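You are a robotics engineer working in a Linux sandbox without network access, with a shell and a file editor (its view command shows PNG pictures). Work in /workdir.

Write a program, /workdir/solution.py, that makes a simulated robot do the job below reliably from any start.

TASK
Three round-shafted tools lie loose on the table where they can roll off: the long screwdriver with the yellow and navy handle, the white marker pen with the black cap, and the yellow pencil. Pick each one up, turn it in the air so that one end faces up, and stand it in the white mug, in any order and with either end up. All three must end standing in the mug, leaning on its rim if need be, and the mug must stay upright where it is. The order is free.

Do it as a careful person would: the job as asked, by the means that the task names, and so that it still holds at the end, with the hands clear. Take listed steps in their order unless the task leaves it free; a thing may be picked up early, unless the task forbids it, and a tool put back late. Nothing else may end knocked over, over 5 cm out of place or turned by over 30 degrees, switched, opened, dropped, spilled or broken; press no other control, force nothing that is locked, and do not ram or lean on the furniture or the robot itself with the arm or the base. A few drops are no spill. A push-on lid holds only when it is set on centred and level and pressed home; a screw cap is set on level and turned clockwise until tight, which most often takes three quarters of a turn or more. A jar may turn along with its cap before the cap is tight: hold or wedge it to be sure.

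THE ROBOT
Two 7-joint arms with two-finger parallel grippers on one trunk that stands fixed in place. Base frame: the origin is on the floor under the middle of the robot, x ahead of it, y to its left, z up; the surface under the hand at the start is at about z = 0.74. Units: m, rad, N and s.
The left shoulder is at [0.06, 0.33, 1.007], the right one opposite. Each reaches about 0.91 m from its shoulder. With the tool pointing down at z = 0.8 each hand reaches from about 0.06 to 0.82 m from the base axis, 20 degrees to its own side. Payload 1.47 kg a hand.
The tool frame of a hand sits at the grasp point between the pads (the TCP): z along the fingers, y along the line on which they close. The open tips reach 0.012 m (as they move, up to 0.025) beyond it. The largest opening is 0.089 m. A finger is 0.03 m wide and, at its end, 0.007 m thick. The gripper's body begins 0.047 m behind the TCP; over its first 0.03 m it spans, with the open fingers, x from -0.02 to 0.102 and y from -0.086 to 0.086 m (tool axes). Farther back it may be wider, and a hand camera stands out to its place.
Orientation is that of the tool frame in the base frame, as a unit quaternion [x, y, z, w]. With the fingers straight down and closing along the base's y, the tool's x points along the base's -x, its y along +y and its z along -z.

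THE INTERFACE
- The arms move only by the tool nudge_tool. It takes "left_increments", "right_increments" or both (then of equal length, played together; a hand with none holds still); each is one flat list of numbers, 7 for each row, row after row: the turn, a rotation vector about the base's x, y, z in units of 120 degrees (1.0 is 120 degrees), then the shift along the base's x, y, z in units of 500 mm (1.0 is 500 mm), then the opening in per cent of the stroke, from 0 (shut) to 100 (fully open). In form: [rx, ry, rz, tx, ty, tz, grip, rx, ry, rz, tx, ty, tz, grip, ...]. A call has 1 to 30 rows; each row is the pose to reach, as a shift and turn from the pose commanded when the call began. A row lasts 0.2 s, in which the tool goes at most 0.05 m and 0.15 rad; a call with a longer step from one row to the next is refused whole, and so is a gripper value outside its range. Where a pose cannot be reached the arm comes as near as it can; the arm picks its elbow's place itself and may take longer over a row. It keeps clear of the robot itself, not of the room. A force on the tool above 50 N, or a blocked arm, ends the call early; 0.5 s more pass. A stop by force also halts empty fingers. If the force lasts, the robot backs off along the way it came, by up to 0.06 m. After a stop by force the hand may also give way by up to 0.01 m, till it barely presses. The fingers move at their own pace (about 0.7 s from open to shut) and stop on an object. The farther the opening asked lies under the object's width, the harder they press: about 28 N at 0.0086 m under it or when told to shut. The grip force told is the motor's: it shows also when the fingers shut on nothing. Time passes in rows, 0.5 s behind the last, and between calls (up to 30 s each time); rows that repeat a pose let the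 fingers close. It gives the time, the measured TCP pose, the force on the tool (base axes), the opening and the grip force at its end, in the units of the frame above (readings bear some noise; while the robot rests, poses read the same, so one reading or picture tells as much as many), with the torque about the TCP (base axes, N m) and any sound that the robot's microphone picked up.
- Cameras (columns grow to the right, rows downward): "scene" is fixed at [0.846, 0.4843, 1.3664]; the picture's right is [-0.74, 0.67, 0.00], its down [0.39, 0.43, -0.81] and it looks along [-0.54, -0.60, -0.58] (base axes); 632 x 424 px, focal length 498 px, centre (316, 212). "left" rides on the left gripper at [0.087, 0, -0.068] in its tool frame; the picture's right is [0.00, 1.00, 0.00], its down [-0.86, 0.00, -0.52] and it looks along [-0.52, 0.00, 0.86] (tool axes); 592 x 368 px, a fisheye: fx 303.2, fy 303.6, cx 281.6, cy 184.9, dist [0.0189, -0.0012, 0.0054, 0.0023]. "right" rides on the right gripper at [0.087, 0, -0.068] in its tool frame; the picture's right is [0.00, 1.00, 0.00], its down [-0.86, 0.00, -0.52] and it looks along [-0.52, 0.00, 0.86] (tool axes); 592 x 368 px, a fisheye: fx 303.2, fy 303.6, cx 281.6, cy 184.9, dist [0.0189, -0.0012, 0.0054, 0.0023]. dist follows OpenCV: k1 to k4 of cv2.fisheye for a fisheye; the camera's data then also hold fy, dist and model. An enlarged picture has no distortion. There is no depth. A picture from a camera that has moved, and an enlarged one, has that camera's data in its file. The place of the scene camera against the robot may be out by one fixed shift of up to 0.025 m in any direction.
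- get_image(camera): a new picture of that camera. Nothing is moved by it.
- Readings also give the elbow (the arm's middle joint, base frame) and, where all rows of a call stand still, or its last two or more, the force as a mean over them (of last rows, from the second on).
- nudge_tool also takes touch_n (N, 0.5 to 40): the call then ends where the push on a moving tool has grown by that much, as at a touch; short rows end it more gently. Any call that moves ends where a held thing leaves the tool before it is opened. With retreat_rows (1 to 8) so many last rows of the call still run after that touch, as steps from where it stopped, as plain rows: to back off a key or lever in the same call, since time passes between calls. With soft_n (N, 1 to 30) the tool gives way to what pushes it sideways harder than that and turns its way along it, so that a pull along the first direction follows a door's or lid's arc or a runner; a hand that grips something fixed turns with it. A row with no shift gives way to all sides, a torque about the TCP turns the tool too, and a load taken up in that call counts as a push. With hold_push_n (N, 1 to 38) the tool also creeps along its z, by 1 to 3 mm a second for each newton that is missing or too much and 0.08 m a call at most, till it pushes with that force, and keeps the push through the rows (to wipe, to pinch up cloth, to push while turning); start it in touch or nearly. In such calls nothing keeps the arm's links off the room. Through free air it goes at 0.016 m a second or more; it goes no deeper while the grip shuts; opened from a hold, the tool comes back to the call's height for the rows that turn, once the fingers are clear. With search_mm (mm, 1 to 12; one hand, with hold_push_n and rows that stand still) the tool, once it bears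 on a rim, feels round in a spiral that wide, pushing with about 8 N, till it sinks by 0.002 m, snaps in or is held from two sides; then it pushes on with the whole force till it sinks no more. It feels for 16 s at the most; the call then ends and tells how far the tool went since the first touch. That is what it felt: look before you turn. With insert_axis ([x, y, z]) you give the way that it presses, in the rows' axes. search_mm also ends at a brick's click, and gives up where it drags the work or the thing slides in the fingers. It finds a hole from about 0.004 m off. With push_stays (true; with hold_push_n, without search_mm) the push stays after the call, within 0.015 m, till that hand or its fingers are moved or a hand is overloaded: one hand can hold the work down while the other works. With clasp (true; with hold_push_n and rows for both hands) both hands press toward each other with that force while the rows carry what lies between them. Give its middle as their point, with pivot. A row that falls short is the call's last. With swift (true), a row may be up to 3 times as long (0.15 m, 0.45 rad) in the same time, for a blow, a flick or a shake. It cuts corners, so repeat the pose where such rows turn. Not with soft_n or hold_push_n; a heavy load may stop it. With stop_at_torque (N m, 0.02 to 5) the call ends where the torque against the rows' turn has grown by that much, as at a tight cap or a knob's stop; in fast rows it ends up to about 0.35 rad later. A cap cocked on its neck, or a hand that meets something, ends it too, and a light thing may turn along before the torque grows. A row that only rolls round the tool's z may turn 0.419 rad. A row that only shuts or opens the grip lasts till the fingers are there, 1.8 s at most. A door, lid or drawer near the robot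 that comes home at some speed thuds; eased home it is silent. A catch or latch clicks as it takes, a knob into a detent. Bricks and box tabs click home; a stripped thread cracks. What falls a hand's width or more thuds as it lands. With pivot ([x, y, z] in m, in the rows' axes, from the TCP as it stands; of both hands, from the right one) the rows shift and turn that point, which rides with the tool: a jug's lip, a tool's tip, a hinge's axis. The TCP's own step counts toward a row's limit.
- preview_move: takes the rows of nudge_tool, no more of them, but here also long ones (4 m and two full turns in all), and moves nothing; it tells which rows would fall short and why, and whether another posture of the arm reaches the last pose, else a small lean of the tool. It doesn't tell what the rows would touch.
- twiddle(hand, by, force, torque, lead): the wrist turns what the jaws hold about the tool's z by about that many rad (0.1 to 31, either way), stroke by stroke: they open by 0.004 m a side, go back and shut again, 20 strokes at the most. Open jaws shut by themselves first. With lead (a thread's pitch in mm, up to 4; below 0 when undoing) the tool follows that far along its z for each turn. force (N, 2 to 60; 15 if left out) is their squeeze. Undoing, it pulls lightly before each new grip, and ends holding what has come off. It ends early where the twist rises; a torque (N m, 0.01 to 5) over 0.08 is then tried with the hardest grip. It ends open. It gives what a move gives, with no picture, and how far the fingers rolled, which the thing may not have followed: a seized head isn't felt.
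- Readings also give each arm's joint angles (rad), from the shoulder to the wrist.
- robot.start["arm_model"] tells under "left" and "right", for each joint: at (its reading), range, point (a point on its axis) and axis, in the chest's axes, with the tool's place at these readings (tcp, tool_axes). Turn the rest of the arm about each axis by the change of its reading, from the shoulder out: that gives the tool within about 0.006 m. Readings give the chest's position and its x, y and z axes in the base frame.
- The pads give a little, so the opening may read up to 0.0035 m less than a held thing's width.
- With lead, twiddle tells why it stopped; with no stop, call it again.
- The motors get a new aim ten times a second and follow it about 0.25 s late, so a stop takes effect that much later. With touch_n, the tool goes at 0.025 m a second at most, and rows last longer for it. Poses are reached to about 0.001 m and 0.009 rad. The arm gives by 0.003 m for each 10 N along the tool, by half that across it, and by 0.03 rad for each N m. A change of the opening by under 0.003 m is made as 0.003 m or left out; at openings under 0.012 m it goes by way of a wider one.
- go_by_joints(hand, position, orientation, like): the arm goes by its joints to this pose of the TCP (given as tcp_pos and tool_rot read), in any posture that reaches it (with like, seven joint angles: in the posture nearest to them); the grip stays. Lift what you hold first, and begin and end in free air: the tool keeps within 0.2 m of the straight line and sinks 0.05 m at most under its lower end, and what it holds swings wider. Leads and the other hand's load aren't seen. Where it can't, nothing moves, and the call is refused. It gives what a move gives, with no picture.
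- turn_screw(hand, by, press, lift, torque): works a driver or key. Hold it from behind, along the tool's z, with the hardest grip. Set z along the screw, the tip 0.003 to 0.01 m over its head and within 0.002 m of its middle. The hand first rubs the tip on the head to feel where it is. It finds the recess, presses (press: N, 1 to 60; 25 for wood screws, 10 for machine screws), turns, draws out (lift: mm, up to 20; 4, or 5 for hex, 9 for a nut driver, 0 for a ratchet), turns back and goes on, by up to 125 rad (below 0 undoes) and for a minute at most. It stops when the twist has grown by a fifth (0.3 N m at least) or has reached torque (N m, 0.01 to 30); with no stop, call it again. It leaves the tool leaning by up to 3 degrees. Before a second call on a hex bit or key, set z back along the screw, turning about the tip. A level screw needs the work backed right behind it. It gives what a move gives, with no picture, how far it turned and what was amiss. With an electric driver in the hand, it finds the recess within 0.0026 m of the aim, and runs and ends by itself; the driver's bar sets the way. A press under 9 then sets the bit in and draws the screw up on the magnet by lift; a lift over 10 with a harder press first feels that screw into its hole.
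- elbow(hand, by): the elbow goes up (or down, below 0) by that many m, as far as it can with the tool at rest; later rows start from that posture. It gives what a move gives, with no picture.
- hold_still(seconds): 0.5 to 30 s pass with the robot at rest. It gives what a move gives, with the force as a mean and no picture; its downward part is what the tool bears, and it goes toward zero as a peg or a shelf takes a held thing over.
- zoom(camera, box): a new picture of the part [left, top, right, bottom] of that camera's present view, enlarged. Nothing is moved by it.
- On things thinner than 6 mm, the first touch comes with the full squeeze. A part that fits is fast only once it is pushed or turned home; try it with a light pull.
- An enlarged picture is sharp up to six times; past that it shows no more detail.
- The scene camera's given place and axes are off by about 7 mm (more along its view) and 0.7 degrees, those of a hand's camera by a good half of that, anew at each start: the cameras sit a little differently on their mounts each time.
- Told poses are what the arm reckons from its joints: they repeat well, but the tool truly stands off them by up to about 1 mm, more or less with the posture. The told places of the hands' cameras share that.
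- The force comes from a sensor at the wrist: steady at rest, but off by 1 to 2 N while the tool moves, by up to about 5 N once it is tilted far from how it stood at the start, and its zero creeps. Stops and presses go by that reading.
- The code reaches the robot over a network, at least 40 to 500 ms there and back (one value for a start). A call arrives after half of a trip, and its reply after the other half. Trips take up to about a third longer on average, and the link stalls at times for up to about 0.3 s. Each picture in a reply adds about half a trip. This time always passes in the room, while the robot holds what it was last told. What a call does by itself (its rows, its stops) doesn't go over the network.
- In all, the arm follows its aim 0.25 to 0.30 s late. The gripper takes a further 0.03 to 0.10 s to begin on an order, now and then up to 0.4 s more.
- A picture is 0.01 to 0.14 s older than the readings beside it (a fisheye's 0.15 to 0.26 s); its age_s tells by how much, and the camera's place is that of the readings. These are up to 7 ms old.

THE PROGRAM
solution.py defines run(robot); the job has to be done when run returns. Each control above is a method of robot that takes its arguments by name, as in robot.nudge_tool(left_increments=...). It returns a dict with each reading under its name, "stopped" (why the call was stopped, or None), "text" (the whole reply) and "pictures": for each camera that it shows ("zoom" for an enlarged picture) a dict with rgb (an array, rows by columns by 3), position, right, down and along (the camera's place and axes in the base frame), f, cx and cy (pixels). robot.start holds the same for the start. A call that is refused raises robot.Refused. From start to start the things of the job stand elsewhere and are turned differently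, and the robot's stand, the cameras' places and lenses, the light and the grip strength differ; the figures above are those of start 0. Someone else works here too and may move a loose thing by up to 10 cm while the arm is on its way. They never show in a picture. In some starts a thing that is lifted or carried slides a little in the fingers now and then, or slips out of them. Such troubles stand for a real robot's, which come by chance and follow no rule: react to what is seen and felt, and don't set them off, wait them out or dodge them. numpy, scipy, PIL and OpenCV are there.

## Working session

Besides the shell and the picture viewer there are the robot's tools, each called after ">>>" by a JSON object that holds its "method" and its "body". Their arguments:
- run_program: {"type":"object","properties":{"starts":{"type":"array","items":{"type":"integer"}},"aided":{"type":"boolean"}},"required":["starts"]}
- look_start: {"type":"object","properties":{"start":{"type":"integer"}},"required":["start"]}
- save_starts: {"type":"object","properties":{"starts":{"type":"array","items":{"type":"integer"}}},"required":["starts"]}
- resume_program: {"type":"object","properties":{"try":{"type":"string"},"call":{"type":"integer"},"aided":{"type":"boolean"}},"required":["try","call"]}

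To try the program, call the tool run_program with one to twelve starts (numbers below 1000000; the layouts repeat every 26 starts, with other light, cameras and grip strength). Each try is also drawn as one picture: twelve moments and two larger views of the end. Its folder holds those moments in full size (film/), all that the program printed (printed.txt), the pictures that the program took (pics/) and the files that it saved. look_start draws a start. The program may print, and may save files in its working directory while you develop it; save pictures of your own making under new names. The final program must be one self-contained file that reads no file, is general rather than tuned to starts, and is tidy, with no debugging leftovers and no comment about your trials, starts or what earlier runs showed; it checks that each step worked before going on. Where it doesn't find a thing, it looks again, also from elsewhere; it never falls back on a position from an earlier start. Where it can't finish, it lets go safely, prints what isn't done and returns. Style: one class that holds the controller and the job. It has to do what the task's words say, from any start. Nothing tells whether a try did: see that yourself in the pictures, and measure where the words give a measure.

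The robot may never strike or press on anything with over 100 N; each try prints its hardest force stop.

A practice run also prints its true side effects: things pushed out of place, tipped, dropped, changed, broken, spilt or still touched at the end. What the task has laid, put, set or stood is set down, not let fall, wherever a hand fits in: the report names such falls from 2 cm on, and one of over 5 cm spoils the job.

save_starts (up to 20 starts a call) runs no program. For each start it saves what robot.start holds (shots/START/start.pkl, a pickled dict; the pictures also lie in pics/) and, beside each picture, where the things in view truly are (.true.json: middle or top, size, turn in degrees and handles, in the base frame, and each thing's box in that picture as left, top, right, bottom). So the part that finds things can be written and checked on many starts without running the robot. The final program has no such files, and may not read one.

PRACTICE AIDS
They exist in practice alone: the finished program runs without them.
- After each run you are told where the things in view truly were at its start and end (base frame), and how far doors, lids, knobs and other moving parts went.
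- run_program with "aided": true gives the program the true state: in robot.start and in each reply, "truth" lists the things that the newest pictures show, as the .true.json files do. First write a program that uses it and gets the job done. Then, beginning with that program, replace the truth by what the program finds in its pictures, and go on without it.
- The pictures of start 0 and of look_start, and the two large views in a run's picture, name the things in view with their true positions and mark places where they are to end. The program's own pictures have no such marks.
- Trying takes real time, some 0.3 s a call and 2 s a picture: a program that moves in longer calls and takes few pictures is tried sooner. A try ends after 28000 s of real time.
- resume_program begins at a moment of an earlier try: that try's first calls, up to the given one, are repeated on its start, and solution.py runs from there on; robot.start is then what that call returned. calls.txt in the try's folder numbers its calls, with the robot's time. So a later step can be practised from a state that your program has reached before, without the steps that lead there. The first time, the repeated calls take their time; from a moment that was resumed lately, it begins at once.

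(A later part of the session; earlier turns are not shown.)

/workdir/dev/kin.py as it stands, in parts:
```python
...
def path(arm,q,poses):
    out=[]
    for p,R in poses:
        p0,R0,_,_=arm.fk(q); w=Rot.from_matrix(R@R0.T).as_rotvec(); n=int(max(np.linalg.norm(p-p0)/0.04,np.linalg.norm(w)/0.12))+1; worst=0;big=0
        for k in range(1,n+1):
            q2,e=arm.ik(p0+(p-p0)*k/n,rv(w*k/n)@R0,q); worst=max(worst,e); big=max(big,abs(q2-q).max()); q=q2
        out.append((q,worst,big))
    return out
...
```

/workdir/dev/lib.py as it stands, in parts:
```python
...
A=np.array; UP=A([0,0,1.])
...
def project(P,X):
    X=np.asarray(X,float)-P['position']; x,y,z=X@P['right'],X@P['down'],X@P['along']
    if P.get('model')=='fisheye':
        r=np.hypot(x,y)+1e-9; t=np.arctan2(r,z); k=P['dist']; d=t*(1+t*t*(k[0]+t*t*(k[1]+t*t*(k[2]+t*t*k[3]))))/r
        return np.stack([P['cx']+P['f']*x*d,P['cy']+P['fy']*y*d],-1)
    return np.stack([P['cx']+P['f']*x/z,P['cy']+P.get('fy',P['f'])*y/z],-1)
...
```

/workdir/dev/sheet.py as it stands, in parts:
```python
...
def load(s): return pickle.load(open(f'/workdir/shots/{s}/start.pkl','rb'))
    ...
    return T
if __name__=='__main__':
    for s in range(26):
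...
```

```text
truly, at the end (base frame, m): marker pen middle [0.486, -0.114, 0.749], turned -4.0 degrees; mug middle [0.793, 0.131, 0.787], turned -36.0 degrees; pencil middle [0.683, -0.327, 0.744], turned 82.0 degrees; navy-striped screwdriver middle [0.523, 0.1, 0.755], turned -34.0 degrees; linen cover middle [0.522, 0.45, 0.779], its own corners [[0.291, 0.657, 0.751], [0.313, 0.22, 0.75], [0.747, 0.25, 0.742], [0.725, 0.672, 0.742]], 82% lying open; backing strip middle [0.28, 0.415, 0.715], its own corners [[0.251, 0.601, 0.679], [0.296, 0.228, 0.67], [0.305, 0.229, 0.751], [0.285, 0.603, 0.751]], 44% lying open; linen tie middle [0.273, 0.333, 0.696], its own corners [[0.268, 0.347, 0.619], [0.271, 0.315, 0.62], [0.3, 0.319, 0.763], [0.299, 0.352, 0.762]], 28% lying open; yellow air stapler middle [0.433, -0.769, 0.762], turned -82.0 degrees; yellow air stapler hose coupler middle [0.306, -0.768, 0.762], turned -82.0 degrees
truly, parts that move: olive air stapler trigger turns from 0 (shut) to 14 (open) degrees: -0 at the start, -0 to -0 on the way, -0 at the end; olive air stapler magazine slide slides from 0 (shut) to 110 (open) mm: 0 at the start, 0 to 0 on the way, 0 at the end
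right t 3.7 to [ 0.45 -0.22  1.02] err [ 0.0003 -0.0005  0.0003] 0.0035 F [-1.6, -2.0, 0.5] T [0.18, -0.18, -0.17] w 0.0887 0.1 q [0.668, -0.34, -0.663, 2.286, 0.517, 1.157, -1.754] None 
right t 7.6 to [ 0.68 -0.2   1.  ] err [-0.0003  0.      0.0001] 0.0018 F [-0.6, 0.8, 0.7] T [-0.09, -0.04, -0.05] w 0.0887 0.0 q [0.642, 0.22, -0.438, 1.909, -0.061, 0.506, 0.082] None 
right t 10.5 to [ 0.5 -0.2  1. ] err [-0.0003 -0.0001  0.0004] 0.0067 F [-0.1, 0.0, 0.0] T [0.0, -0.02, 0.0] w 0.0887 0.1 q [0.67, -0.059, -0.374, 2.005, -0.021, 1.194, 0.106] None 
right t 14.1 to [ 0.36 -0.42  1.03] err [ 0.0007  0.0003 -0.0003] 0.0054 F [0.2, 0.1, -0.1] T [-0.01, 0.03, 0.01] w 0.0887 0.0 q [0.471, -0.7, -0.567, 2.358, -0.358, 1.414, -0.12] None 
left t 18.0 to [0.45 0.22 1.02] err [-0.0001  0.0005 -0.0005] 0.0064 F [-1.5, 0.4, 0.0] T [-0.06, -0.17, 0.13] w 0.0887 0.0 q [0.353, -0.283, -0.387, 2.281, 0.618, 1.21, -1.843] None 
left t 21.9 to [0.68 0.2  1.  ] err [-0.0001  0.0004  0.    ] 0.0031 F [0.3, 0.3, -0.5] T [-0.03, -0.01, -0.02] w 0.0887 0.1 q [0.391, 0.202, -0.173, 1.909, -0.175, 0.508, 0.161] None 
left t 24.7 to [0.5 0.2 1. ] err [0.0001 0.0002 0.0006] 0.002 F [0.3, 0.4, -0.3] T [-0.06, 0.05, 0.0] w 0.0887 0.1 q [0.4, -0.056, -0.11, 2.007, -0.005, 1.19, 0.093] None 
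left t 28.2 to [0.36 0.42 1.03] err [-0.0001 -0.0004 -0.0003] 0.002 F [0.0, 0.2, -0.3] T [-0.03, 0.01, 0.0] w 0.0887 0.0 q [0.199, -0.621, -0.377, 2.372, -0.22, 1.363, -0.265] None

start 13: the program ran to its end; ended at 27 s after 14 calls; force stops 0; side effects: none; picture: runs/007_start13/film.png
truly, at the start (base frame, m): marker pen middle [0.41, -0.165, 0.749], turned 0.0 degrees; mug middle [0.723, 0.072, 0.787], turned -165.0 degrees; pencil middle [0.788, -0.361, 0.744], turned -3.0 degrees; navy-striped screwdriver middle [0.523, 0.05, 0.755], turned -34.0 degrees; olive air stapler hose coupler middle [0.315, -0.034, 0.762], turned -89.0 degrees; olive air stapler magazine slide middle [0.415, -0.11, 0.762], slid to 0.0 (shut 0.0, open 0.11); olive air stapler middle [0.441, -0.05, 0.762], turned -89.0 degrees; olive air stapler trigger middle [0.47, -0.07, 0.762], turned to -0.0 degrees (shut 0.0, open 14.0); linen tie middle [0.273, 0.283, 0.696], its own corners [[0.268, 0.297, 0.619], [0.271, 0.265, 0.62], [0.3, 0.269, 0.763], [0.299, 0.302, 0.762]], 28% lying open; linen cover middle [0.522, 0.4, 0.779], its own corners [[0.291, 0.607, 0.751], [0.313, 0.17, 0.75], [0.747, 0.2, 0.742], [0.725, 0.622, 0.742]], 82% lying open; backing strip middle [0.28, 0.365, 0.715], its own corners [[0.251, 0.551, 0.679], [0.296, 0.178, 0.67], [0.305, 0.179, 0.751], [0.285, 0.553, 0.751]], 44% lying open
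truly, at the end (base frame, m): marker pen middle [0.41, -0.165, 0.749], turned 0.0 degrees; mug middle [0.723, 0.072, 0.787], turned -165.0 degrees; pencil middle [0.788, -0.361, 0.744], turned -3.0 degrees; navy-striped screwdriver middle [0.523, 0.05, 0.755], turned -34.0 degrees; linen cover middle [0.522, 0.4, 0.779], its own corners [[0.291, 0.607, 0.751], [0.313, 0.17, 0.75], [0.747, 0.2, 0.742], [0.725, 0.622, 0.742]], 82% lying open; backing strip middle [0.28, 0.365, 0.715], its own corners [[0.251, 0.551, 0.679], [0.296, 0.178, 0.67], [0.305, 0.179, 0.751], [0.285, 0.553, 0.751]], 44% lying open; linen tie middle [0.273, 0.283, 0.696], its own corners [[0.268, 0.297, 0.619], [0.271, 0.265, 0.62], [0.3, 0.269, 0.763], [0.299, 0.302, 0.762]], 28% lying open; olive air stapler magazine slide middle [0.415, -0.11, 0.762], slid to 0.0 (shut 0.0, open 0.11)
truly, parts that move: olive air stapler magazine slide slides from 0 (shut) to 110 (open) mm: 0 at the start, 0 to 0 on the way, 0 at the end; olive air stapler trigger turns from 0 (shut) to 14 (open) degrees: -0 at the start, -0 to -0 on the way, -0 at the end
right t 3.7 to [ 0.45 -0.22  1.02] err [-0.0002  0.0001 -0.0002] 0.004 F [-0.2, -0.2, -0.1] T [0.02, -0.03, -0.02] w 0.0887 0.1 q [1.119, -0.569, -1.014, 2.307, 0.218, 1.056, -1.515] None 
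right t 7.6 to [ 0.68 -0.2   1.  ] err [ 0.     -0.0001 -0.0005] 0.0057 F [0.1, 0.3, -0.6] T [-0.04, -0.04, -0.01] w 0.0887 0.0 q [1.065, 0.312, -0.901, 1.904, 0.229, 0.518, -0.12] None 
right t 10.4 to [ 0.5 -0.2  1. ] err [ 0.0002 -0.0004 -0.0002] 0.0033 F [0.1, 0.1, -0.1] T [-0.02, 0.02, 0.0] w 0.0887 0.1 q [1.223, -0.094, -0.906, 2.011, -0.082, 1.189, 0.152] None 
right t 13.1 to [ 0.36 -0.42  1.03] err [-0.0003 -0.0003 -0.0009] 0.0065 F [0.1, -0.3, 0.1] T [0.03, 0.03, 0.0] w 0.0887 0.1 q [0.806, -0.895, -0.754, 2.344, -0.565, 1.536, 0.098] None 
left t 16.9 to [0.45 0.22 1.02] err [ 0.      0.0007 -0.0001] 0.0022 F [-0.7, -2.9, 0.3] T [0.33, -0.09, 0.06] w 0.0887 0.1 q [0.609, -0.326, -0.611, 2.286, 0.538, 1.168, -1.773] None 
left t 20.8 to [0.68 0.2  1.  ] err [-0.0001  0.0005  0.    ] 0.0057 F [-1.7, 1.3, 0.8] T [-0.17, -0.16, -0.1] w 0.0887 0.0 q [0.597, 0.215, -0.391, 1.909, -0.093, 0.504, 0.105] None 
left t 23.5 to [0.5 0.2 1. ] err [-0.0002  0.0002  0.    ] 0.007 F [-0.1, -0.1, -0.3] T [0.02, 0.0, 0.0] w 0.0887 0.1 q [0.618, -0.063, -0.323, 2.014, -0.023, 1.183, 0.108] None 
left t 26.9 to [0.36 0.42 1.03] err [ 0.0009 -0.0002 -0.0001] 0.0054 F [-0.1, -0.1, -0.2] T [0.01, -0.01, 0.0] w 0.0887 0.1 q [0.428, -0.682, -0.538, 2.36, -0.335, 1.403, -0.145] None

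start 14: the program ran to its end; ended at 25 s after 14 calls; force stops 0; side effects: none; picture: runs/007_start14/film.png
truly, at the start (base frame, m): marker pen middle [0.41, -0.115, 0.749], turned 0.0 degrees; mug middle [0.737, 0.134, 0.787], turned 175.0 degrees; pencil middle [0.588, -0.106, 0.744], turned 2.0 degrees; navy-striped screwdriver middle [0.523, 0.1, 0.755], turned -34.0 degrees; olive air stapler magazine slide middle [0.415, -0.06, 0.762], slid to 0.0 (shut 0.0, open 0.11); olive air stapler hose coupler middle [0.315, 0.016, 0.762], turned -89.0 degrees; olive air stapler trigger middle [0.47, -0.02, 0.762], turned to -0.0 degrees (shut 0.0, open 14.0); olive air stapler middle [0.441, 0.0, 0.762], turned -89.0 degrees
truly, at the end (base frame, m): marker pen middle [0.41, -0.115, 0.749], turned 0.0 degrees; mug middle [0.737, 0.134, 0.787], turned 175.0 degrees; pencil middle [0.588, -0.106, 0.744], turned 2.0 degrees; navy-striped screwdriver middle [0.523, 0.1, 0.755], turned -34.0 degrees; linen cover middle [0.522, 0.45, 0.779], its own corners [[0.291, 0.657, 0.751], [0.313, 0.22, 0.75], [0.747, 0.25, 0.742], [0.725, 0.672, 0.742]], 82% lying open; backing strip middle [0.28, 0.415, 0.715], its own corners [[0.251, 0.601, 0.679], [0.296, 0.228, 0.67], [0.305, 0.229, 0.751], [0.285, 0.603, 0.751]], 44% lying open; linen tie middle [0.273, 0.333, 0.696], its own corners [[0.268, 0.347, 0.619], [0.271, 0.315, 0.62], [0.3, 0.319, 0.763], [0.299, 0.352, 0.762]], 28% lying open; yellow air stapler middle [0.433, -0.769, 0.762], turned -82.0 degrees; yellow air stapler hose coupler middle [0.306, -0.768, 0.762], turned -82.0 degrees
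truly, parts that move: olive air stapler magazine slide slides from 0 (shut) to 110 (open) mm: 0 at the start, 0 to 0 on the way, 0 at the end; olive air stapler trigger turns from 0 (shut) to 14 (open) degrees: -0 at the start, -0 to -0 on the way, -0 at the end
right t 3.6 to [ 0.45 -0.22  1.02] err [ 0.0003 -0.0004 -0.0002] 0.0044 F [0.1, -0.4, 0.6] T [-0.01, 0.01, 0.0] w 0.0888 0.1 q [0.682, -0.344, -0.672, 2.286, 0.508, 1.154, -1.751] None 
right t 7.2 to [ 0.68 -0.2   1.  ] err [-0.0001  0.0005 -0.0002] 0.008 F [-0.5, 0.1, 0.3] T [0.0, -0.03, 0.01] w 0.0888 0.1 q [0.651, 0.222, -0.447, 1.911, -0.061, 0.501, 0.079] None 
right t 9.5 to [ 0.5 -0.2  1. ] err [-0.0004  0.0003  0.0003] 0.0058 F [-0.2, 0.1, 0.2] T [0.0, -0.02, 0.0] w 0.0888 0.2 q [0.679, -0.061, -0.379, 2.009, -0.028, 1.189, 0.113] None 
right t 12.0 to [ 0.36 -0.42  1.03] err [-0.0001 -0.0002  0.0001] 0.0058 F [-0.2, 0.1, 0.6] T [0.0, -0.02, 0.01] w 0.0888 0.2 q [0.475, -0.71, -0.569, 2.363, -0.367, 1.412, -0.115] None 
left t 15.7 to [0.45 0.22 1.02] err [-0.0002  0.0005 -0.0003] 0.0043 F [1.3, 1.6, 0.5] T [-0.14, 0.16, -0.11] w 0.0888 0.1 q [0.798, -0.386, -0.771, 2.299, 0.459, 1.126, -1.712] None 
left t 19.2 to [0.68 0.2  1.  ] err [-0.0004 -0.0004  0.    ] 0.0038 F [-0.2, 0.7, -0.6] T [-0.08, -0.07, -0.05] w 0.0888 0.0 q [0.742, 0.23, -0.545, 1.913, -0.007, 0.499, 0.045] None 
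left t 21.5 to [0.5 0.2 1. ] err [-0.0002  0.0005  0.0003] 0.0045 F [-0.2, 0.2, 0.1] T [-0.03, -0.03, 0.0] w 0.0888 0.1 q [0.782, -0.068, -0.482, 2.014, -0.033, 1.183, 0.112] None 
left t 24.7 to [0.36 0.42 1.03] err [ 0.0003 -0.0003  0.0001] 0.004 F [0.2, -0.1, -0.1] T [0.01, 0.03, 0.0] w 0.0888 0.0 q [0.559, -0.742, -0.62, 2.356, -0.41, 1.436, -0.07] None

start 18: the program ran to its end; ended at 25 s after 14 calls; force stops 0; side effects: none; picture: runs/007_start18/film.png
truly, at the start (base frame, m): marker pen middle [0.36, -0.165, 0.749], turned 0.0 degrees; mug middle [0.788, 0.101, 0.787], turned 68.0 degrees; pencil middle [0.685, -0.288, 0.744], turned -76.0 degrees; navy-striped screwdriver middle [0.473, 0.05, 0.755], turned -34.0 degrees; olive air stapler magazine slide middle [0.365, -0.11, 0.762], slid to 0.0 (shut 0.0, open 0.11); olive air stapler trigger middle [0.42, -0.07, 0.762], turned to -0.0 degrees (shut 0.0, open 14.0); olive air stapler middle [0.391, -0.05, 0.762], turned -89.0 degrees; olive air stapler hose coupler middle [0.265, -0.034, 0.762], turned -89.0 degrees; linen cover middle [0.472, 0.4, 0.779], its own corners [[0.241, 0.607, 0.751], [0.263, 0.17, 0.75], [0.697, 0.2, 0.742], [0.675, 0.622, 0.742]], 82% lying open
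truly, at the end (base frame, m): marker pen middle [0.36, -0.165, 0.749], turned 0.0 degrees; mug middle [0.788, 0.101, 0.787], turned 68.0 degrees; pencil middle [0.685, -0.288, 0.744], turned -76.0 degrees; navy-striped screwdriver middle [0.473, 0.05, 0.755], turned -34.0 degrees; linen cover middle [0.472, 0.4, 0.779], its own corners [[0.241, 0.607, 0.751], [0.263, 0.17, 0.75], [0.697, 0.2, 0.742], [0.675, 0.622, 0.742]], 82% lying open; spare seat pad middle [0.472, 0.4, 0.747], turned -87.0 degrees; backing strip middle [0.23, 0.365, 0.715], its own corners [[0.201, 0.551, 0.679], [0.246, 0.178, 0.67], [0.255, 0.179, 0.751], [0.235, 0.553, 0.751]], 44% lying open; linen tie middle [0.223, 0.283, 0.696], its own corners [[0.218, 0.297, 0.619], [0.221, 0.265, 0.62], [0.25, 0.269, 0.763], [0.249, 0.302, 0.762]], 28% lying open; olive air stapler magazine slide middle [0.365, -0.11, 0.762], slid to 0.0 (shut 0.0, open 0.11); olive air stapler trigger middle [0.42, -0.07, 0.762], turned to -0.0 degrees (shut 0.0, open 14.0)
truly, parts that move: olive air stapler magazine slide slides from 0 (shut) to 110 (open) mm: 0 at the start, 0 to 0 on the way, 0 at the end; olive air stapler trigger turns from 0 (shut) to 14 (open) degrees: -0 at the start, -0 to -0 on the way, -0 at the end
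right t 3.7 to [ 0.45 -0.22  1.02] err [-0.0002 -0.0002 -0.0005] 0.0026 F [-0.1, -0.1, -0.1] T [-0.02, -0.04, -0.03] w 0.0887 0.1 q [1.108, -0.567, -1.005, 2.313, 0.22, 1.052, -1.517] None 
right t 7.3 to [ 0.68 -0.2   1.  ] err [-0.0002  0.0003 -0.0001] 0.0049 F [-0.2, 0.0, 0.0] T [0.01, -0.04, -0.02] w 0.0887 0.1 q [1.063, 0.309, -0.897, 1.906, 0.225, 0.515, -0.115] None 
right t 9.7 to [ 0.5 -0.2  1. ] err [-0.0003 -0.0001  0.0003] 0.002 F [-0.1, 0.3, -0.2] T [-0.03, -0.02, -0.01] w 0.0887 0.0 q [1.218, -0.093, -0.899, 2.007, -0.079, 1.192, 0.15] None 
right t 12.8 to [ 0.36 -0.42  1.03] err [ 0.0011  0.0003 -0.0001] 0.0028 F [-0.2, 0.2, 0.0] T [-0.03, -0.04, -0.01] w 0.0887 0.0 q [0.806, -0.881, -0.752, 2.337, -0.559, 1.536, 0.089] None 
left t 16.5 to [0.45 0.22 1.02] err [0.0007 0.0001 0.0001] 0.0046 F [0.0, 0.2, 0.5] T [0.02, 0.0, 0.01] w 0.0887 0.0 q [0.602, -0.319, -0.606, 2.281, 0.543, 1.173, -1.775] None 
left t 20.2 to [0.68 0.2  1.  ] err [0.0004 0.0002 0.0005] 0.006 F [0.0, 0.2, 0.4] T [-0.02, 0.03, -0.01] w 0.0887 0.2 q [0.588, 0.215, -0.382, 1.909, -0.087, 0.504, 0.099] None 
left t 22.6 to [0.5 0.2 1. ] err [ 0.0005 -0.0002  0.0006] 0.0028 F [-0.2, 0.1, 0.0] T [0.0, -0.03, 0.0] w 0.0887 0.1 q [0.613, -0.059, -0.316, 2.007, -0.023, 1.189, 0.105] None 
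left t 25.1 to [0.36 0.42 1.03] err [-0.0002  0.0001 -0.0001] 0.0045 F [0.5, 0.2, -0.3] T [-0.02, 0.07, -0.01] w 0.0887 0.0 q [0.421, -0.691, -0.534, 2.367, -0.335, 1.4, -0.15] None

start 21: the program ran to its end; ended at 25 s after 14 calls; force stops 0; side effects: none; picture: runs/007_start21/film.png
truly, at the start (base frame, m): marker pen middle [0.41, -0.065, 0.749], turned 0.0 degrees; mug middle [0.842, 0.191, 0.787], turned 72.0 degrees; pencil middle [0.649, -0.225, 0.744], turned 166.0 degrees; navy-striped screwdriver middle [0.523, 0.15, 0.755], turned -34.0 degrees; olive air stapler magazine slide middle [0.415, -0.01, 0.762], slid to 0.0 (shut 0.0, open 0.11); olive air stapler trigger middle [0.47, 0.03, 0.762], turned to -0.0 degrees (shut 0.0, open 14.0); olive air stapler middle [0.441, 0.05, 0.762], turned -89.0 degrees; olive air stapler hose coupler middle [0.315, 0.066, 0.762], turned -89.0 degrees; linen cover middle [0.522, 0.5, 0.779], its own corners [[0.291, 0.707, 0.751], [0.313, 0.27, 0.75], [0.747, 0.3, 0.742], [0.725, 0.722, 0.742]], 82% lying open; linen tie middle [0.273, 0.383, 0.696], its own corners [[0.268, 0.397, 0.619], [0.271, 0.365, 0.62], [0.3, 0.369, 0.763], [0.299, 0.402, 0.762]], 28% lying open
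truly, at the end (base frame, m): marker pen middle [0.41, -0.065, 0.749], turned 0.0 degrees; mug middle [0.842, 0.191, 0.787], turned 72.0 degrees; pencil middle [0.649, -0.225, 0.744], turned 166.0 degrees; navy-striped screwdriver middle [0.523, 0.15, 0.755], turned -34.0 degrees; linen cover middle [0.522, 0.5, 0.779], its own corners [[0.291, 0.707, 0.751], [0.313, 0.27, 0.75], [0.747, 0.3, 0.742], [0.725, 0.722, 0.742]], 82% lying open; backing strip middle [0.28, 0.465, 0.715], its own corners [[0.251, 0.651, 0.679], [0.296, 0.278, 0.67], [0.305, 0.279, 0.751], [0.285, 0.653, 0.751]], 44% lying open; linen tie middle [0.273, 0.383, 0.696], its own corners [[0.268, 0.397, 0.619], [0.271, 0.365, 0.62], [0.3, 0.369, 0.763], [0.299, 0.402, 0.762]], 28% lying open; yellow air stapler middle [0.433, -0.719, 0.762], turned -82.0 degrees; yellow air stapler hose coupler middle [0.306, -0.718, 0.762], turned -82.0 degrees; yellow air stapler trigger middle [0.464, -0.736, 0.762], turned to -0.0 degrees (shut 0.0, open 14.0); olive air stapler hose coupler middle [0.315, 0.066, 0.762], turned -89.0 degrees
truly, parts that move: olive air stapler magazine slide slides from 0 (shut) to 110 (open) mm: 0 at the start, 0 to 0 on the way, 0 at the end; olive air stapler trigger turns from 0 (shut) to 14 (open) degrees: -0 at the start, -0 to -0 on the way, -0 at the end; yellow air stapler trigger turns from 0 (shut) to 14 (open) degrees: -0 at the start, -0 to -0 on the way, -0 at the end
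right t 3.6 to [ 0.45 -0.22  1.02] err [-0.0001  0.      0.0001] 0.0026 F [1.0, -0.2, 1.7] T [-0.14, 0.11, 0.09] w 0.0888 0.1 q [1.061, -0.527, -0.97, 2.309, 0.272, 1.063, -1.557] None 
right t 7.2 to [ 0.68 -0.2   1.  ] err [-0.0003  0.0009  0.0005] 0.0048 F [1.2, -0.1, -1.5] T [0.0, 0.05, 0.0] w 0.0888 0.0 q [1.012, 0.291, -0.838, 1.902, 0.171, 0.52, -0.072] None 
right t 9.5 to [ 0.5 -0.2  1. ] err [ 0.      0.     -0.0001] 0.0026 F [-0.1, -0.1, 0.2] T [0.02, -0.02, -0.01] w 0.0888 0.0 q [1.133, -0.08, -0.82, 2.005, -0.063, 1.194, 0.138] None 
right t 12.6 to [ 0.36 -0.42  1.03] err [0.0002 0.0008 0.0006] 0.0026 F [-0.1, -0.2, 0.1] T [0.02, -0.01, 0.0] w 0.0888 0.0 q [0.763, -0.853, -0.731, 2.339, -0.527, 1.518, 0.061] None 
left t 16.3 to [0.45 0.22 1.02] err [-0.0008  0.0003 -0.0007] 0.0022 F [0.4, 0.2, -0.1] T [-0.03, 0.04, -0.04] w 0.0888 0.1 q [1.166, -0.623, -1.044, 2.316, 0.155, 1.04, -1.461] None 
left t 19.8 to [0.68 0.2  1.  ] err [-0.0002 -0.0009 -0.0003] 0.0048 F [-0.3, 0.4, -0.2] T [-0.06, -0.07, -0.04] w 0.0888 0.1 q [1.131, 0.34, -0.976, 1.901, 0.29, 0.527, -0.154] None 
left t 22.1 to [0.5 0.2 1. ] err [-0.0009  0.0001  0.0004] 0.0017 F [-0.2, 0.2, 0.0] T [-0.03, -0.04, 0.0] w 0.0888 0.1 q [1.349, -0.115, -1.019, 2.009, -0.106, 1.194, 0.175] None 
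left t 25.3 to [0.36 0.42 1.03] err [ 0.0005 -0.0004 -0.0003] 0.0017 F [0.0, 0.2, 0.2] T [-0.02, -0.01, 0.0] w 0.0888 0.1 q [0.857, -0.92, -0.773, 2.334, -0.59, 1.564, 0.127] None

start 23: the program ran to its end; ended at 24 s after 14 calls; force stops 0; side effects: none; picture: runs/007_start23/film.png
truly, at the start (base frame, m): marker pen middle [0.46, -0.115, 0.749], turned 0.0 degrees; mug middle [0.813, 0.113, 0.787], turned -104.0 degrees; pencil middle [0.684, -0.355, 0.744], turned -23.0 degrees; navy-striped screwdriver middle [0.573, 0.1, 0.755], turned -34.0 degrees; olive air stapler hose coupler middle [0.365, 0.016, 0.762], turned -89.0 degrees; olive air stapler middle [0.491, 0.0, 0.762], turned -89.0 degrees; olive air stapler magazine slide middle [0.465, -0.06, 0.762], slid to 0.0 (shut 0.0, open 0.11); olive air stapler trigger middle [0.52, -0.02, 0.762], turned to -0.0 degrees (shut 0.0, open 14.0)
truly, at the end (base frame, m): marker pen middle [0.46, -0.115, 0.749], turned 0.0 degrees; mug middle [0.813, 0.113, 0.787], turned -104.0 degrees; pencil middle [0.684, -0.355, 0.744], turned -23.0 degrees; navy-striped screwdriver middle [0.573, 0.1, 0.755], turned -34.0 degrees; backing strip middle [0.33, 0.415, 0.715], its own corners [[0.301, 0.601, 0.679], [0.346, 0.228, 0.67], [0.355, 0.229, 0.751], [0.335, 0.603, 0.751]], 44% lying open; linen cover middle [0.572, 0.45, 0.779], its own corners [[0.341, 0.657, 0.751], [0.363, 0.22, 0.75], [0.797, 0.25, 0.742], [0.775, 0.672, 0.742]], 82% lying open; linen tie middle [0.323, 0.333, 0.696], its own corners [[0.318, 0.347, 0.619], [0.321, 0.315, 0.62], [0.35, 0.319, 0.763], [0.349, 0.352, 0.762]], 28% lying open; yellow air stapler hose coupler middle [0.356, -0.768, 0.762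], turned -82.0 degrees
truly, parts that move: olive air stapler magazine slide slides from 0 (shut) to 110 (open) mm: 0 at the start, 0 to 0 on the way, 0 at the end; olive air stapler trigger turns from 0 (shut) to 14 (open) degrees: -0 at the start, -0 to -0 on the way, -0 at the end
right t 3.6 to [ 0.45 -0.22  1.02] err [0.0001 0.     0.0001] 0.0063 F [-0.2, -0.2, 0.1] T [0.03, -0.02, -0.03] w 0.0889 0.1 q [0.888, -0.415, -0.843, 2.293, 0.414, 1.114, -1.67] None 
right t 6.9 to [ 0.68 -0.2   1.  ] err [0.0003 0.0005 0.0005] 0.0037 F [0.2, 0.0, -0.2] T [0.02, 0.0, 0.0] w 0.0889 0.1 q [0.812, 0.244, -0.62, 1.906, 0.031, 0.506, 0.017] None 
right t 9.0 to [ 0.5 -0.2  1. ] err [0.0001 0.     0.    ] 0.0033 F [-0.1, -0.1, 0.0] T [0.02, -0.01, 0.0] w 0.0889 0.1 q [0.864, -0.066, -0.56, 2.009, -0.04, 1.189, 0.12] None 
right t 11.9 to [ 0.36 -0.42  1.03] err [ 0.0008  0.0006 -0.0003] 0.0033 F [-0.2, 0.1, -0.2] T [-0.02, -0.02, 0.0] w 0.0889 0.2 q [0.609, -0.766, -0.651, 2.354, -0.438, 1.452, -0.037] None 
left t 15.6 to [0.45 0.22 1.02] err [-0.0003  0.0003  0.0001] 0.0022 F [-0.2, 0.0, -0.1] T [-0.03, -0.02, 0.02] w 0.0889 0.1 q [0.333, -0.281, -0.368, 2.279, 0.62, 1.215, -1.84] None 
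left t 18.9 to [0.68 0.2  1.  ] err [0.     0.0006 0.0003] 0.0067 F [0.4, 0.1, 0.3] T [0.0, 0.08, 0.0] w 0.0889 0.0 q [0.377, 0.204, -0.157, 1.906, -0.188, 0.513, 0.169] None 
left t 21.0 to [0.5 0.2 1. ] err [-0.0001 -0.0002  0.0002] 0.0017 F [0.1, 0.2, 0.1] T [-0.05, 0.01, 0.01] w 0.0889 0.0 q [0.386, -0.058, -0.094, 2.009, -0.005, 1.189, 0.094] None 
left t 23.9 to [0.36 0.42 1.03] err [ 0.0011 -0.0005 -0.0001] 0.0036 F [-0.4, -0.2, 0.0] T [0.04, -0.05, 0.01] w 0.0889 0.0 q [0.18, -0.614, -0.363, 2.37, -0.209, 1.36, -0.274] None
```

```bash
cd /workdir
cat > dev/t2.py <<'E'
import sys; sys.path.insert(0,'/workdir/dev')
from lib import *
D=pickle.load(open(f'/workdir/runs/007_start{sys.argv[1]}/survey.pkl','rb'))
xs=np.arange(0.25,0.95,0.0016); ys=np.arange(-0.5,0.4,0.0016)
G=np.stack([*np.meshgrid(xs,ys,indexing='ij'),np.full((len(xs),len(ys)),0.74)],-1)
ims=[]
for h,P,_ in D['V']:
    uv=project(P,G).astype(np.float32); ims.append(cv2.remap(P['rgb'],uv[...,0],uv[...,1],cv2.INTER_LINEAR)[:,:,::-1])
ims.append(ims[0]*0)
cv2.imwrite('/workdir/dev/o.png',np.vstack([np.hstack(ims[i:i+3]) for i in (0,3,6)]))
E
python3 dev/t2.py 6
```

```text
(no output)
```

View /workdir/dev/o.png

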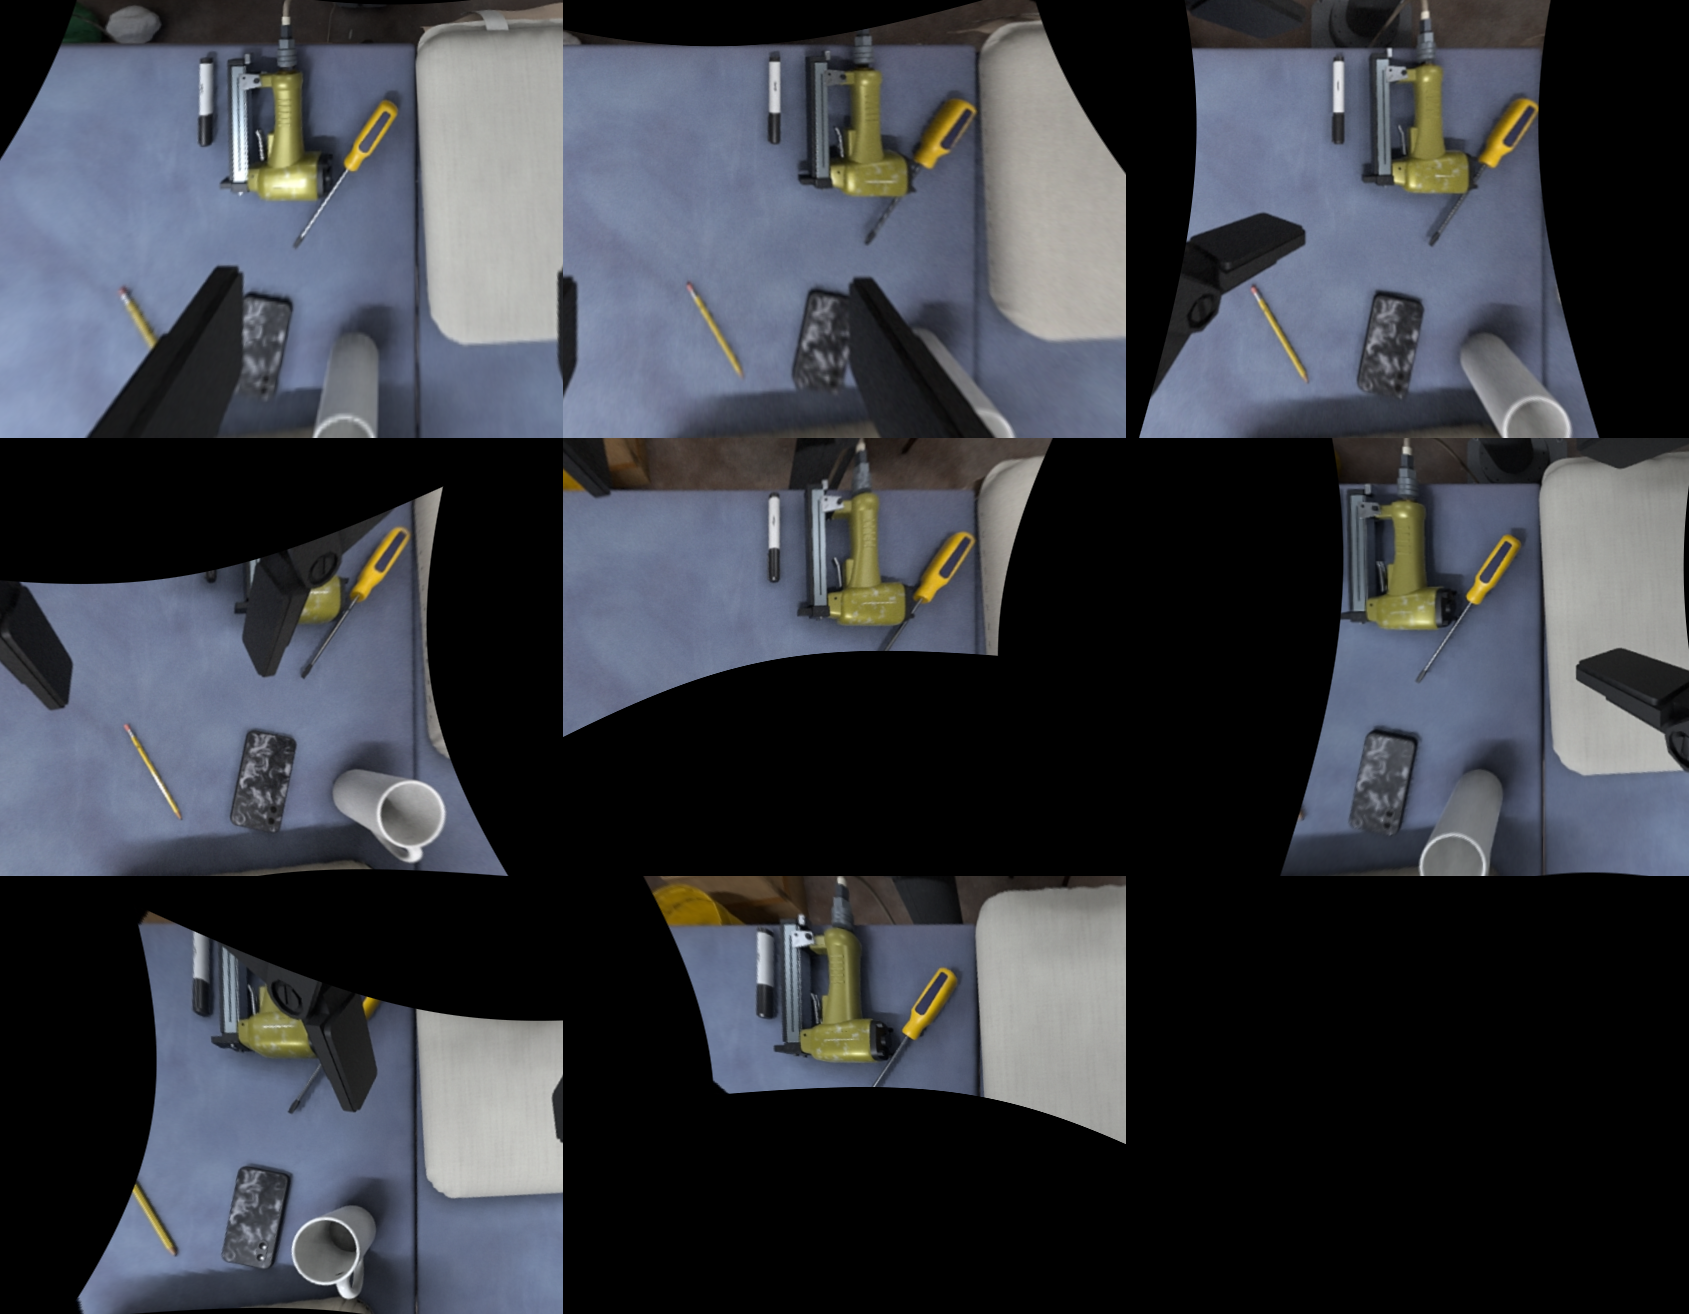

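```bash
cd /workdir; cat > dev/t3.py <<'E'
import sys,time; sys.path.insert(0,'/workdir/dev')
from lib import *
from scipy.optimize import least_squares
def balanced(P):
    im=P['rgb'].astype(np.float32)+1; f=im.reshape(-1,3)
    blue=f[(f[:,2]>1.12*f[:,0])&(f[:,2]>60)]
    return im/np.median(blue,0)
def cloth(im):
    l=np.log(cv2.GaussianBlur(im,(0,0),1.0)+1e-3)
    return (abs(l[...,2]-l[...,0])<0.17)&(abs(l[...,1]-(l[...,0]+l[...,2])/2)<0.1)&(abs(l[...,1]+0.15)<0.6)
res=0.0016
xs=np.arange(0.25,1.0,res); ys=np.arange(-0.7,0.5,res)
G=np.stack([*np.meshgrid(xs,ys,indexing='ij'),np.full((len(xs),len(ys)),0.74)],-1)
def run(s,show=False):
    D=pickle.load(open(f'/workdir/runs/007_start{s}/survey.pkl','rb')); V=D['V']; tex=[]; ok=[]; t0=time.time()
    for h,P,_ in V:
        im=balanced(P); uv=project(P,G).astype(np.float32)
        m=cv2.remap(cv2.erode(cloth(im).astype(np.uint8),np.ones((5,5))),uv[...,0],uv[...,1],cv2.INTER_NEAREST).astype(np.float32)
        m*=np.linalg.norm(G-P['position'],axis=-1)<1.7*(P['position'][2]-0.74)
        g=np.log(cv2.remap(im.mean(-1),uv[...,0],uv[...,1],cv2.INTER_LINEAR)+1e-3)
        bl=lambda s_: cv2.GaussianBlur(g*m,(0,0),s_)/(cv2.GaussianBlur(m,(0,0),s_)+1e-6)
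        tex.append(np.clip((bl(1.2)-bl(5))*m,-0.03,0.03)); ok.append(cv2.blur(m,(45,45))>0.9)
    if show: cv2.imwrite('/workdir/dev/o.png',np.vstack([np.hstack([tex[i],tex[j]]) for i,j in((1,2),(3,4))])*4000+128)
    M=[]; W,S=22,12
    for i in range(len(V)):
        for j in range(i):
            for r in range(W+S,len(xs)-W-S,24):
                for c in range(W+S,len(ys)-W-S,24):
                    if not(ok[i][r,c] and ok[j][r,c]): continue
                    n=cv2.matchTemplate(tex[j][r-W-S:r+W+S+1,c-W-S:c+W+S+1],tex[i][r-W:r+W+1,c-W:c+W+1],cv2.TM_CCOEFF_NORMED)
                    a,b=np.unravel_index(n.argmax(),n.shape)
                    if not(0<a<2*S and 0<b<2*S) or n[a,b]<0.45: continue
                    sub=lambda u,v,w:(u-w)/(2*(u-2*v+w))
                    d=A([a-S+sub(*n[a-1:a+2,b]),b-S+sub(*n[a,b-1:b+2]),0])*res
                    M.append((i,j,G[r,c],G[r,c]+d,n[a,b]))
    I=A([m[0] for m in M]);J=A([m[1] for m in M]);Xi=A([m[2] for m in M]);Xj=A([m[3] for m in M])
    C=A([P['position'] for _,P,_ in V]); Rt=A([t[1] for _,_,t in V]); H=A([h=='right' for h,_,_ in V])*1
    def land(x,I,X):
        c=x[:12].reshape(2,2,3)[H[I]]; w=np.einsum('nij,nj->ni',Rt[I],c[:,1]); o=C[I]+np.einsum('nij,nj->ni',Rt[I],c[:,0])
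        d=X-C[I]; d=d+np.cross(w,d); return (o+d*((0.74+x[12]-o[:,2])/d[:,2])[:,None])[:,:2]
    pri=np.r_[[.004]*3,[.008]*3,[.004]*3,[.008]*3,.02]
    f=lambda x: np.r_[((land(x,I,Xi)-land(x,J,Xj))/0.001).ravel(),x/pri]
    x=least_squares(f,np.zeros(13),loss='soft_l1',x_scale=pri).x
    x=least_squares(f,x,loss='cauchy',x_scale=pri).x
    r=f(x)[:-13]
    print(s,len(M),'ncc',np.round(np.median([m[4] for m in M]),2),'res0',np.round(np.median(abs(f(x*0)[:-13])),2),'res',np.round(np.median(abs(r)),2),np.round(x*1000,1),round(time.time()-t0,1))
if __name__=='__main__':
    for s in (0,1,3,5,6,9,11,13,14,18,21,23): run(s,s==6)
E
python3 dev/t3.py
```

```text
0 779 ncc 0.74 res0 3.04 res 0.68 [ 6.  -0.9  0.  -2.3 -4.5  3.4  1.7 -2.  -3.   4.1  1.4 -3.1 -0.1] 0.9
1 683 ncc 0.67 res0 4.07 res 0.74 [-0.3 -1.2  3.1 -3.5 -0.3 -5.5 -2.   2.3  0.6 -5.3 -0.4 -6.9  0.5] 0.9
3 880 ncc 0.64 res0 3.37 res 0.67 [11.   2.2 -4.6 -0.4 -1.5  3.2  1.2  1.3 -3.9  3.5  0.2 -1.7  0.4] 1.0
5 703 ncc 0.72 res0 2.95 res 0.49 [ 6.1  0.6 -4.3  1.5  2.6 -1.   0.   2.1  0.9  4.5 -3.3  2.2 -1.2] 0.8
6 695 ncc 0.69 res0 2.99 res 0.7 [-3.5 -2.5  2.8 -1.4  3.4 -2.2 -1.2  1.1  0.2  2.1 -5.6  0.1 -1. ] 0.8
9 655 ncc 0.77 res0 3.99 res 0.56 [-0.8 -3.2 -0.8 -3.2  1.9  1.1 -1.8  3.4  1.  -1.8 -0.9 -4.2 -0.4] 0.8
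11 864 ncc 0.74 res0 2.87 res 0.51 [-1.9  0.7  4.2  3.8  7.4 -1.   0.   0.7  0.  -3.3 -1.  -0.8  0.4] 0.9
13 631 ncc 0.75 res0 4.19 res 0.61 [ 1.3  2.7 -4.4  0.6  3.3 -2.2  4.4  0.2 -1.8  3.1  5.3 -2.2 -1.5] 0.8
14 687 ncc 0.73 res0 5.61 res 0.44 [-7.6  1.   7.   1.2  0.6 -2.4 -3.4  1.4  8.4 -3.8  4.3  1.9 -1.7] 0.8
18 777 ncc 0.71 res0 7.26 res 0.73 [-0.  -5.2  0.6  3.3 -4.8  1.6 -6.1 -3.4  8.8  4.4 -1.   1.   0.4] 0.9
21 838 ncc 0.75 res0 7.42 res 0.64 [-8.2 -2.6  3.1  8.2  0.6 -4.8 -3.2 -2.8 -1.3 -0.1 -7.5  2.9 -1. ] 0.9
23 790 ncc 0.82 res0 6.55 res 0.57 [-7.5  0.8  0.2  2.6  6.1 -7.8 -6.6  2.9  1.3 -1.2 -2.7 -2.1 -1.3] 0.8[ WARN:0@4.377] global loadsave.cpp:1063 imwrite_ Unsupported depth image for selected encoder is fallbacked to CV_8U.
```

View /workdir/dev/o.png

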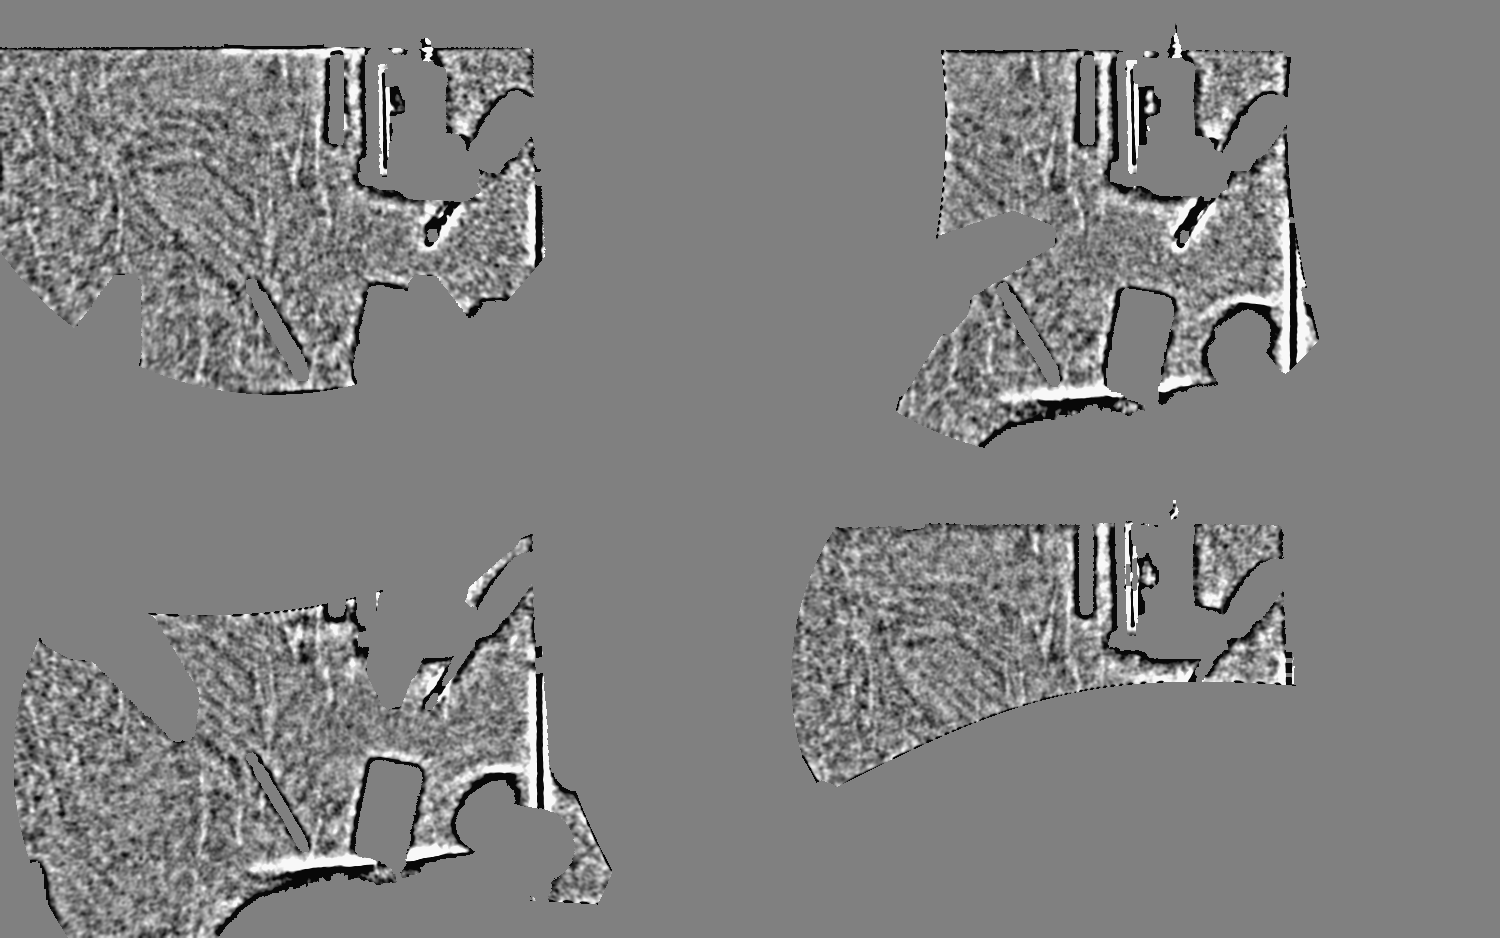

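```bash
cd /workdir
cat > dev/t4.py <<'E'
import sys; sys.path.insert(0,'/workdir/dev')
from lib import *
from t3 import balanced
rows=[]
for s in (0,3,13,21):
    D=pickle.load(open(f'/workdir/runs/007_start{s}/survey.pkl','rb'))
    print(s,[tuple(np.median((f:=P['rgb'].reshape(-1,3).astype(int))[(f[:,2]>1.12*f[:,0])&(f[:,2]>60)],0).astype(int).tolist()) for h,P,_ in D['V']])
    row=[]
    for n,vs in (('marker pen',(4,)),('pencil',(2,3,4)),('navy-striped screwdriver',(5,))):
        t=D['T'][n]; c=A(t['centre']); y=np.radians(t['yaw']); d=A([np.cos(y),np.sin(y),0]); e=np.cross(UP,d); L=t['size'][0]/2+0.02
        v=min(vs,key=lambda v:np.linalg.norm(project(D['V'][v][1],c)-[296,150])); P=D['V'][v][1]
        G=c+np.arange(-L,L,0.0004)[None,:,None]*d+np.arange(-.03,.03,0.0004)[:,None,None]*e
        uv=project(P,G).astype(np.float32); im=cv2.remap(balanced(P),uv[...,0],uv[...,1],cv2.INTER_CUBIC)
        row.append(np.clip(im*[100,110,140],0,255).astype(np.uint8)[:,:,::-1])
    rows.append(np.hstack(row))
cv2.imwrite('/workdir/dev/o.png',np.vstack(rows))
E
python3 dev/t4.py
```

```text
0 [(107, 115, 135), (124, 138, 166), (106, 118, 143), (106, 118, 142), (100, 112, 135), (99, 106, 123), (103, 110, 128), (96, 103, 119)]
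3 [(128, 133, 150), (129, 129, 146), (121, 122, 137), (112, 113, 127), (121, 122, 137), (105, 108, 121), (105, 109, 123), (88, 91, 102)]
13 [(110, 121, 143), (115, 131, 156), (108, 124, 148), (115, 132, 158), (110, 127, 152), (102, 111, 134), (114, 125, 150), (98, 106, 128)]
21 [(90, 99, 116), (103, 111, 142), (100, 109, 138), (100, 108, 137), (95, 102, 131), (81, 88, 103), (80, 88, 104), (69, 75, 89)]
```

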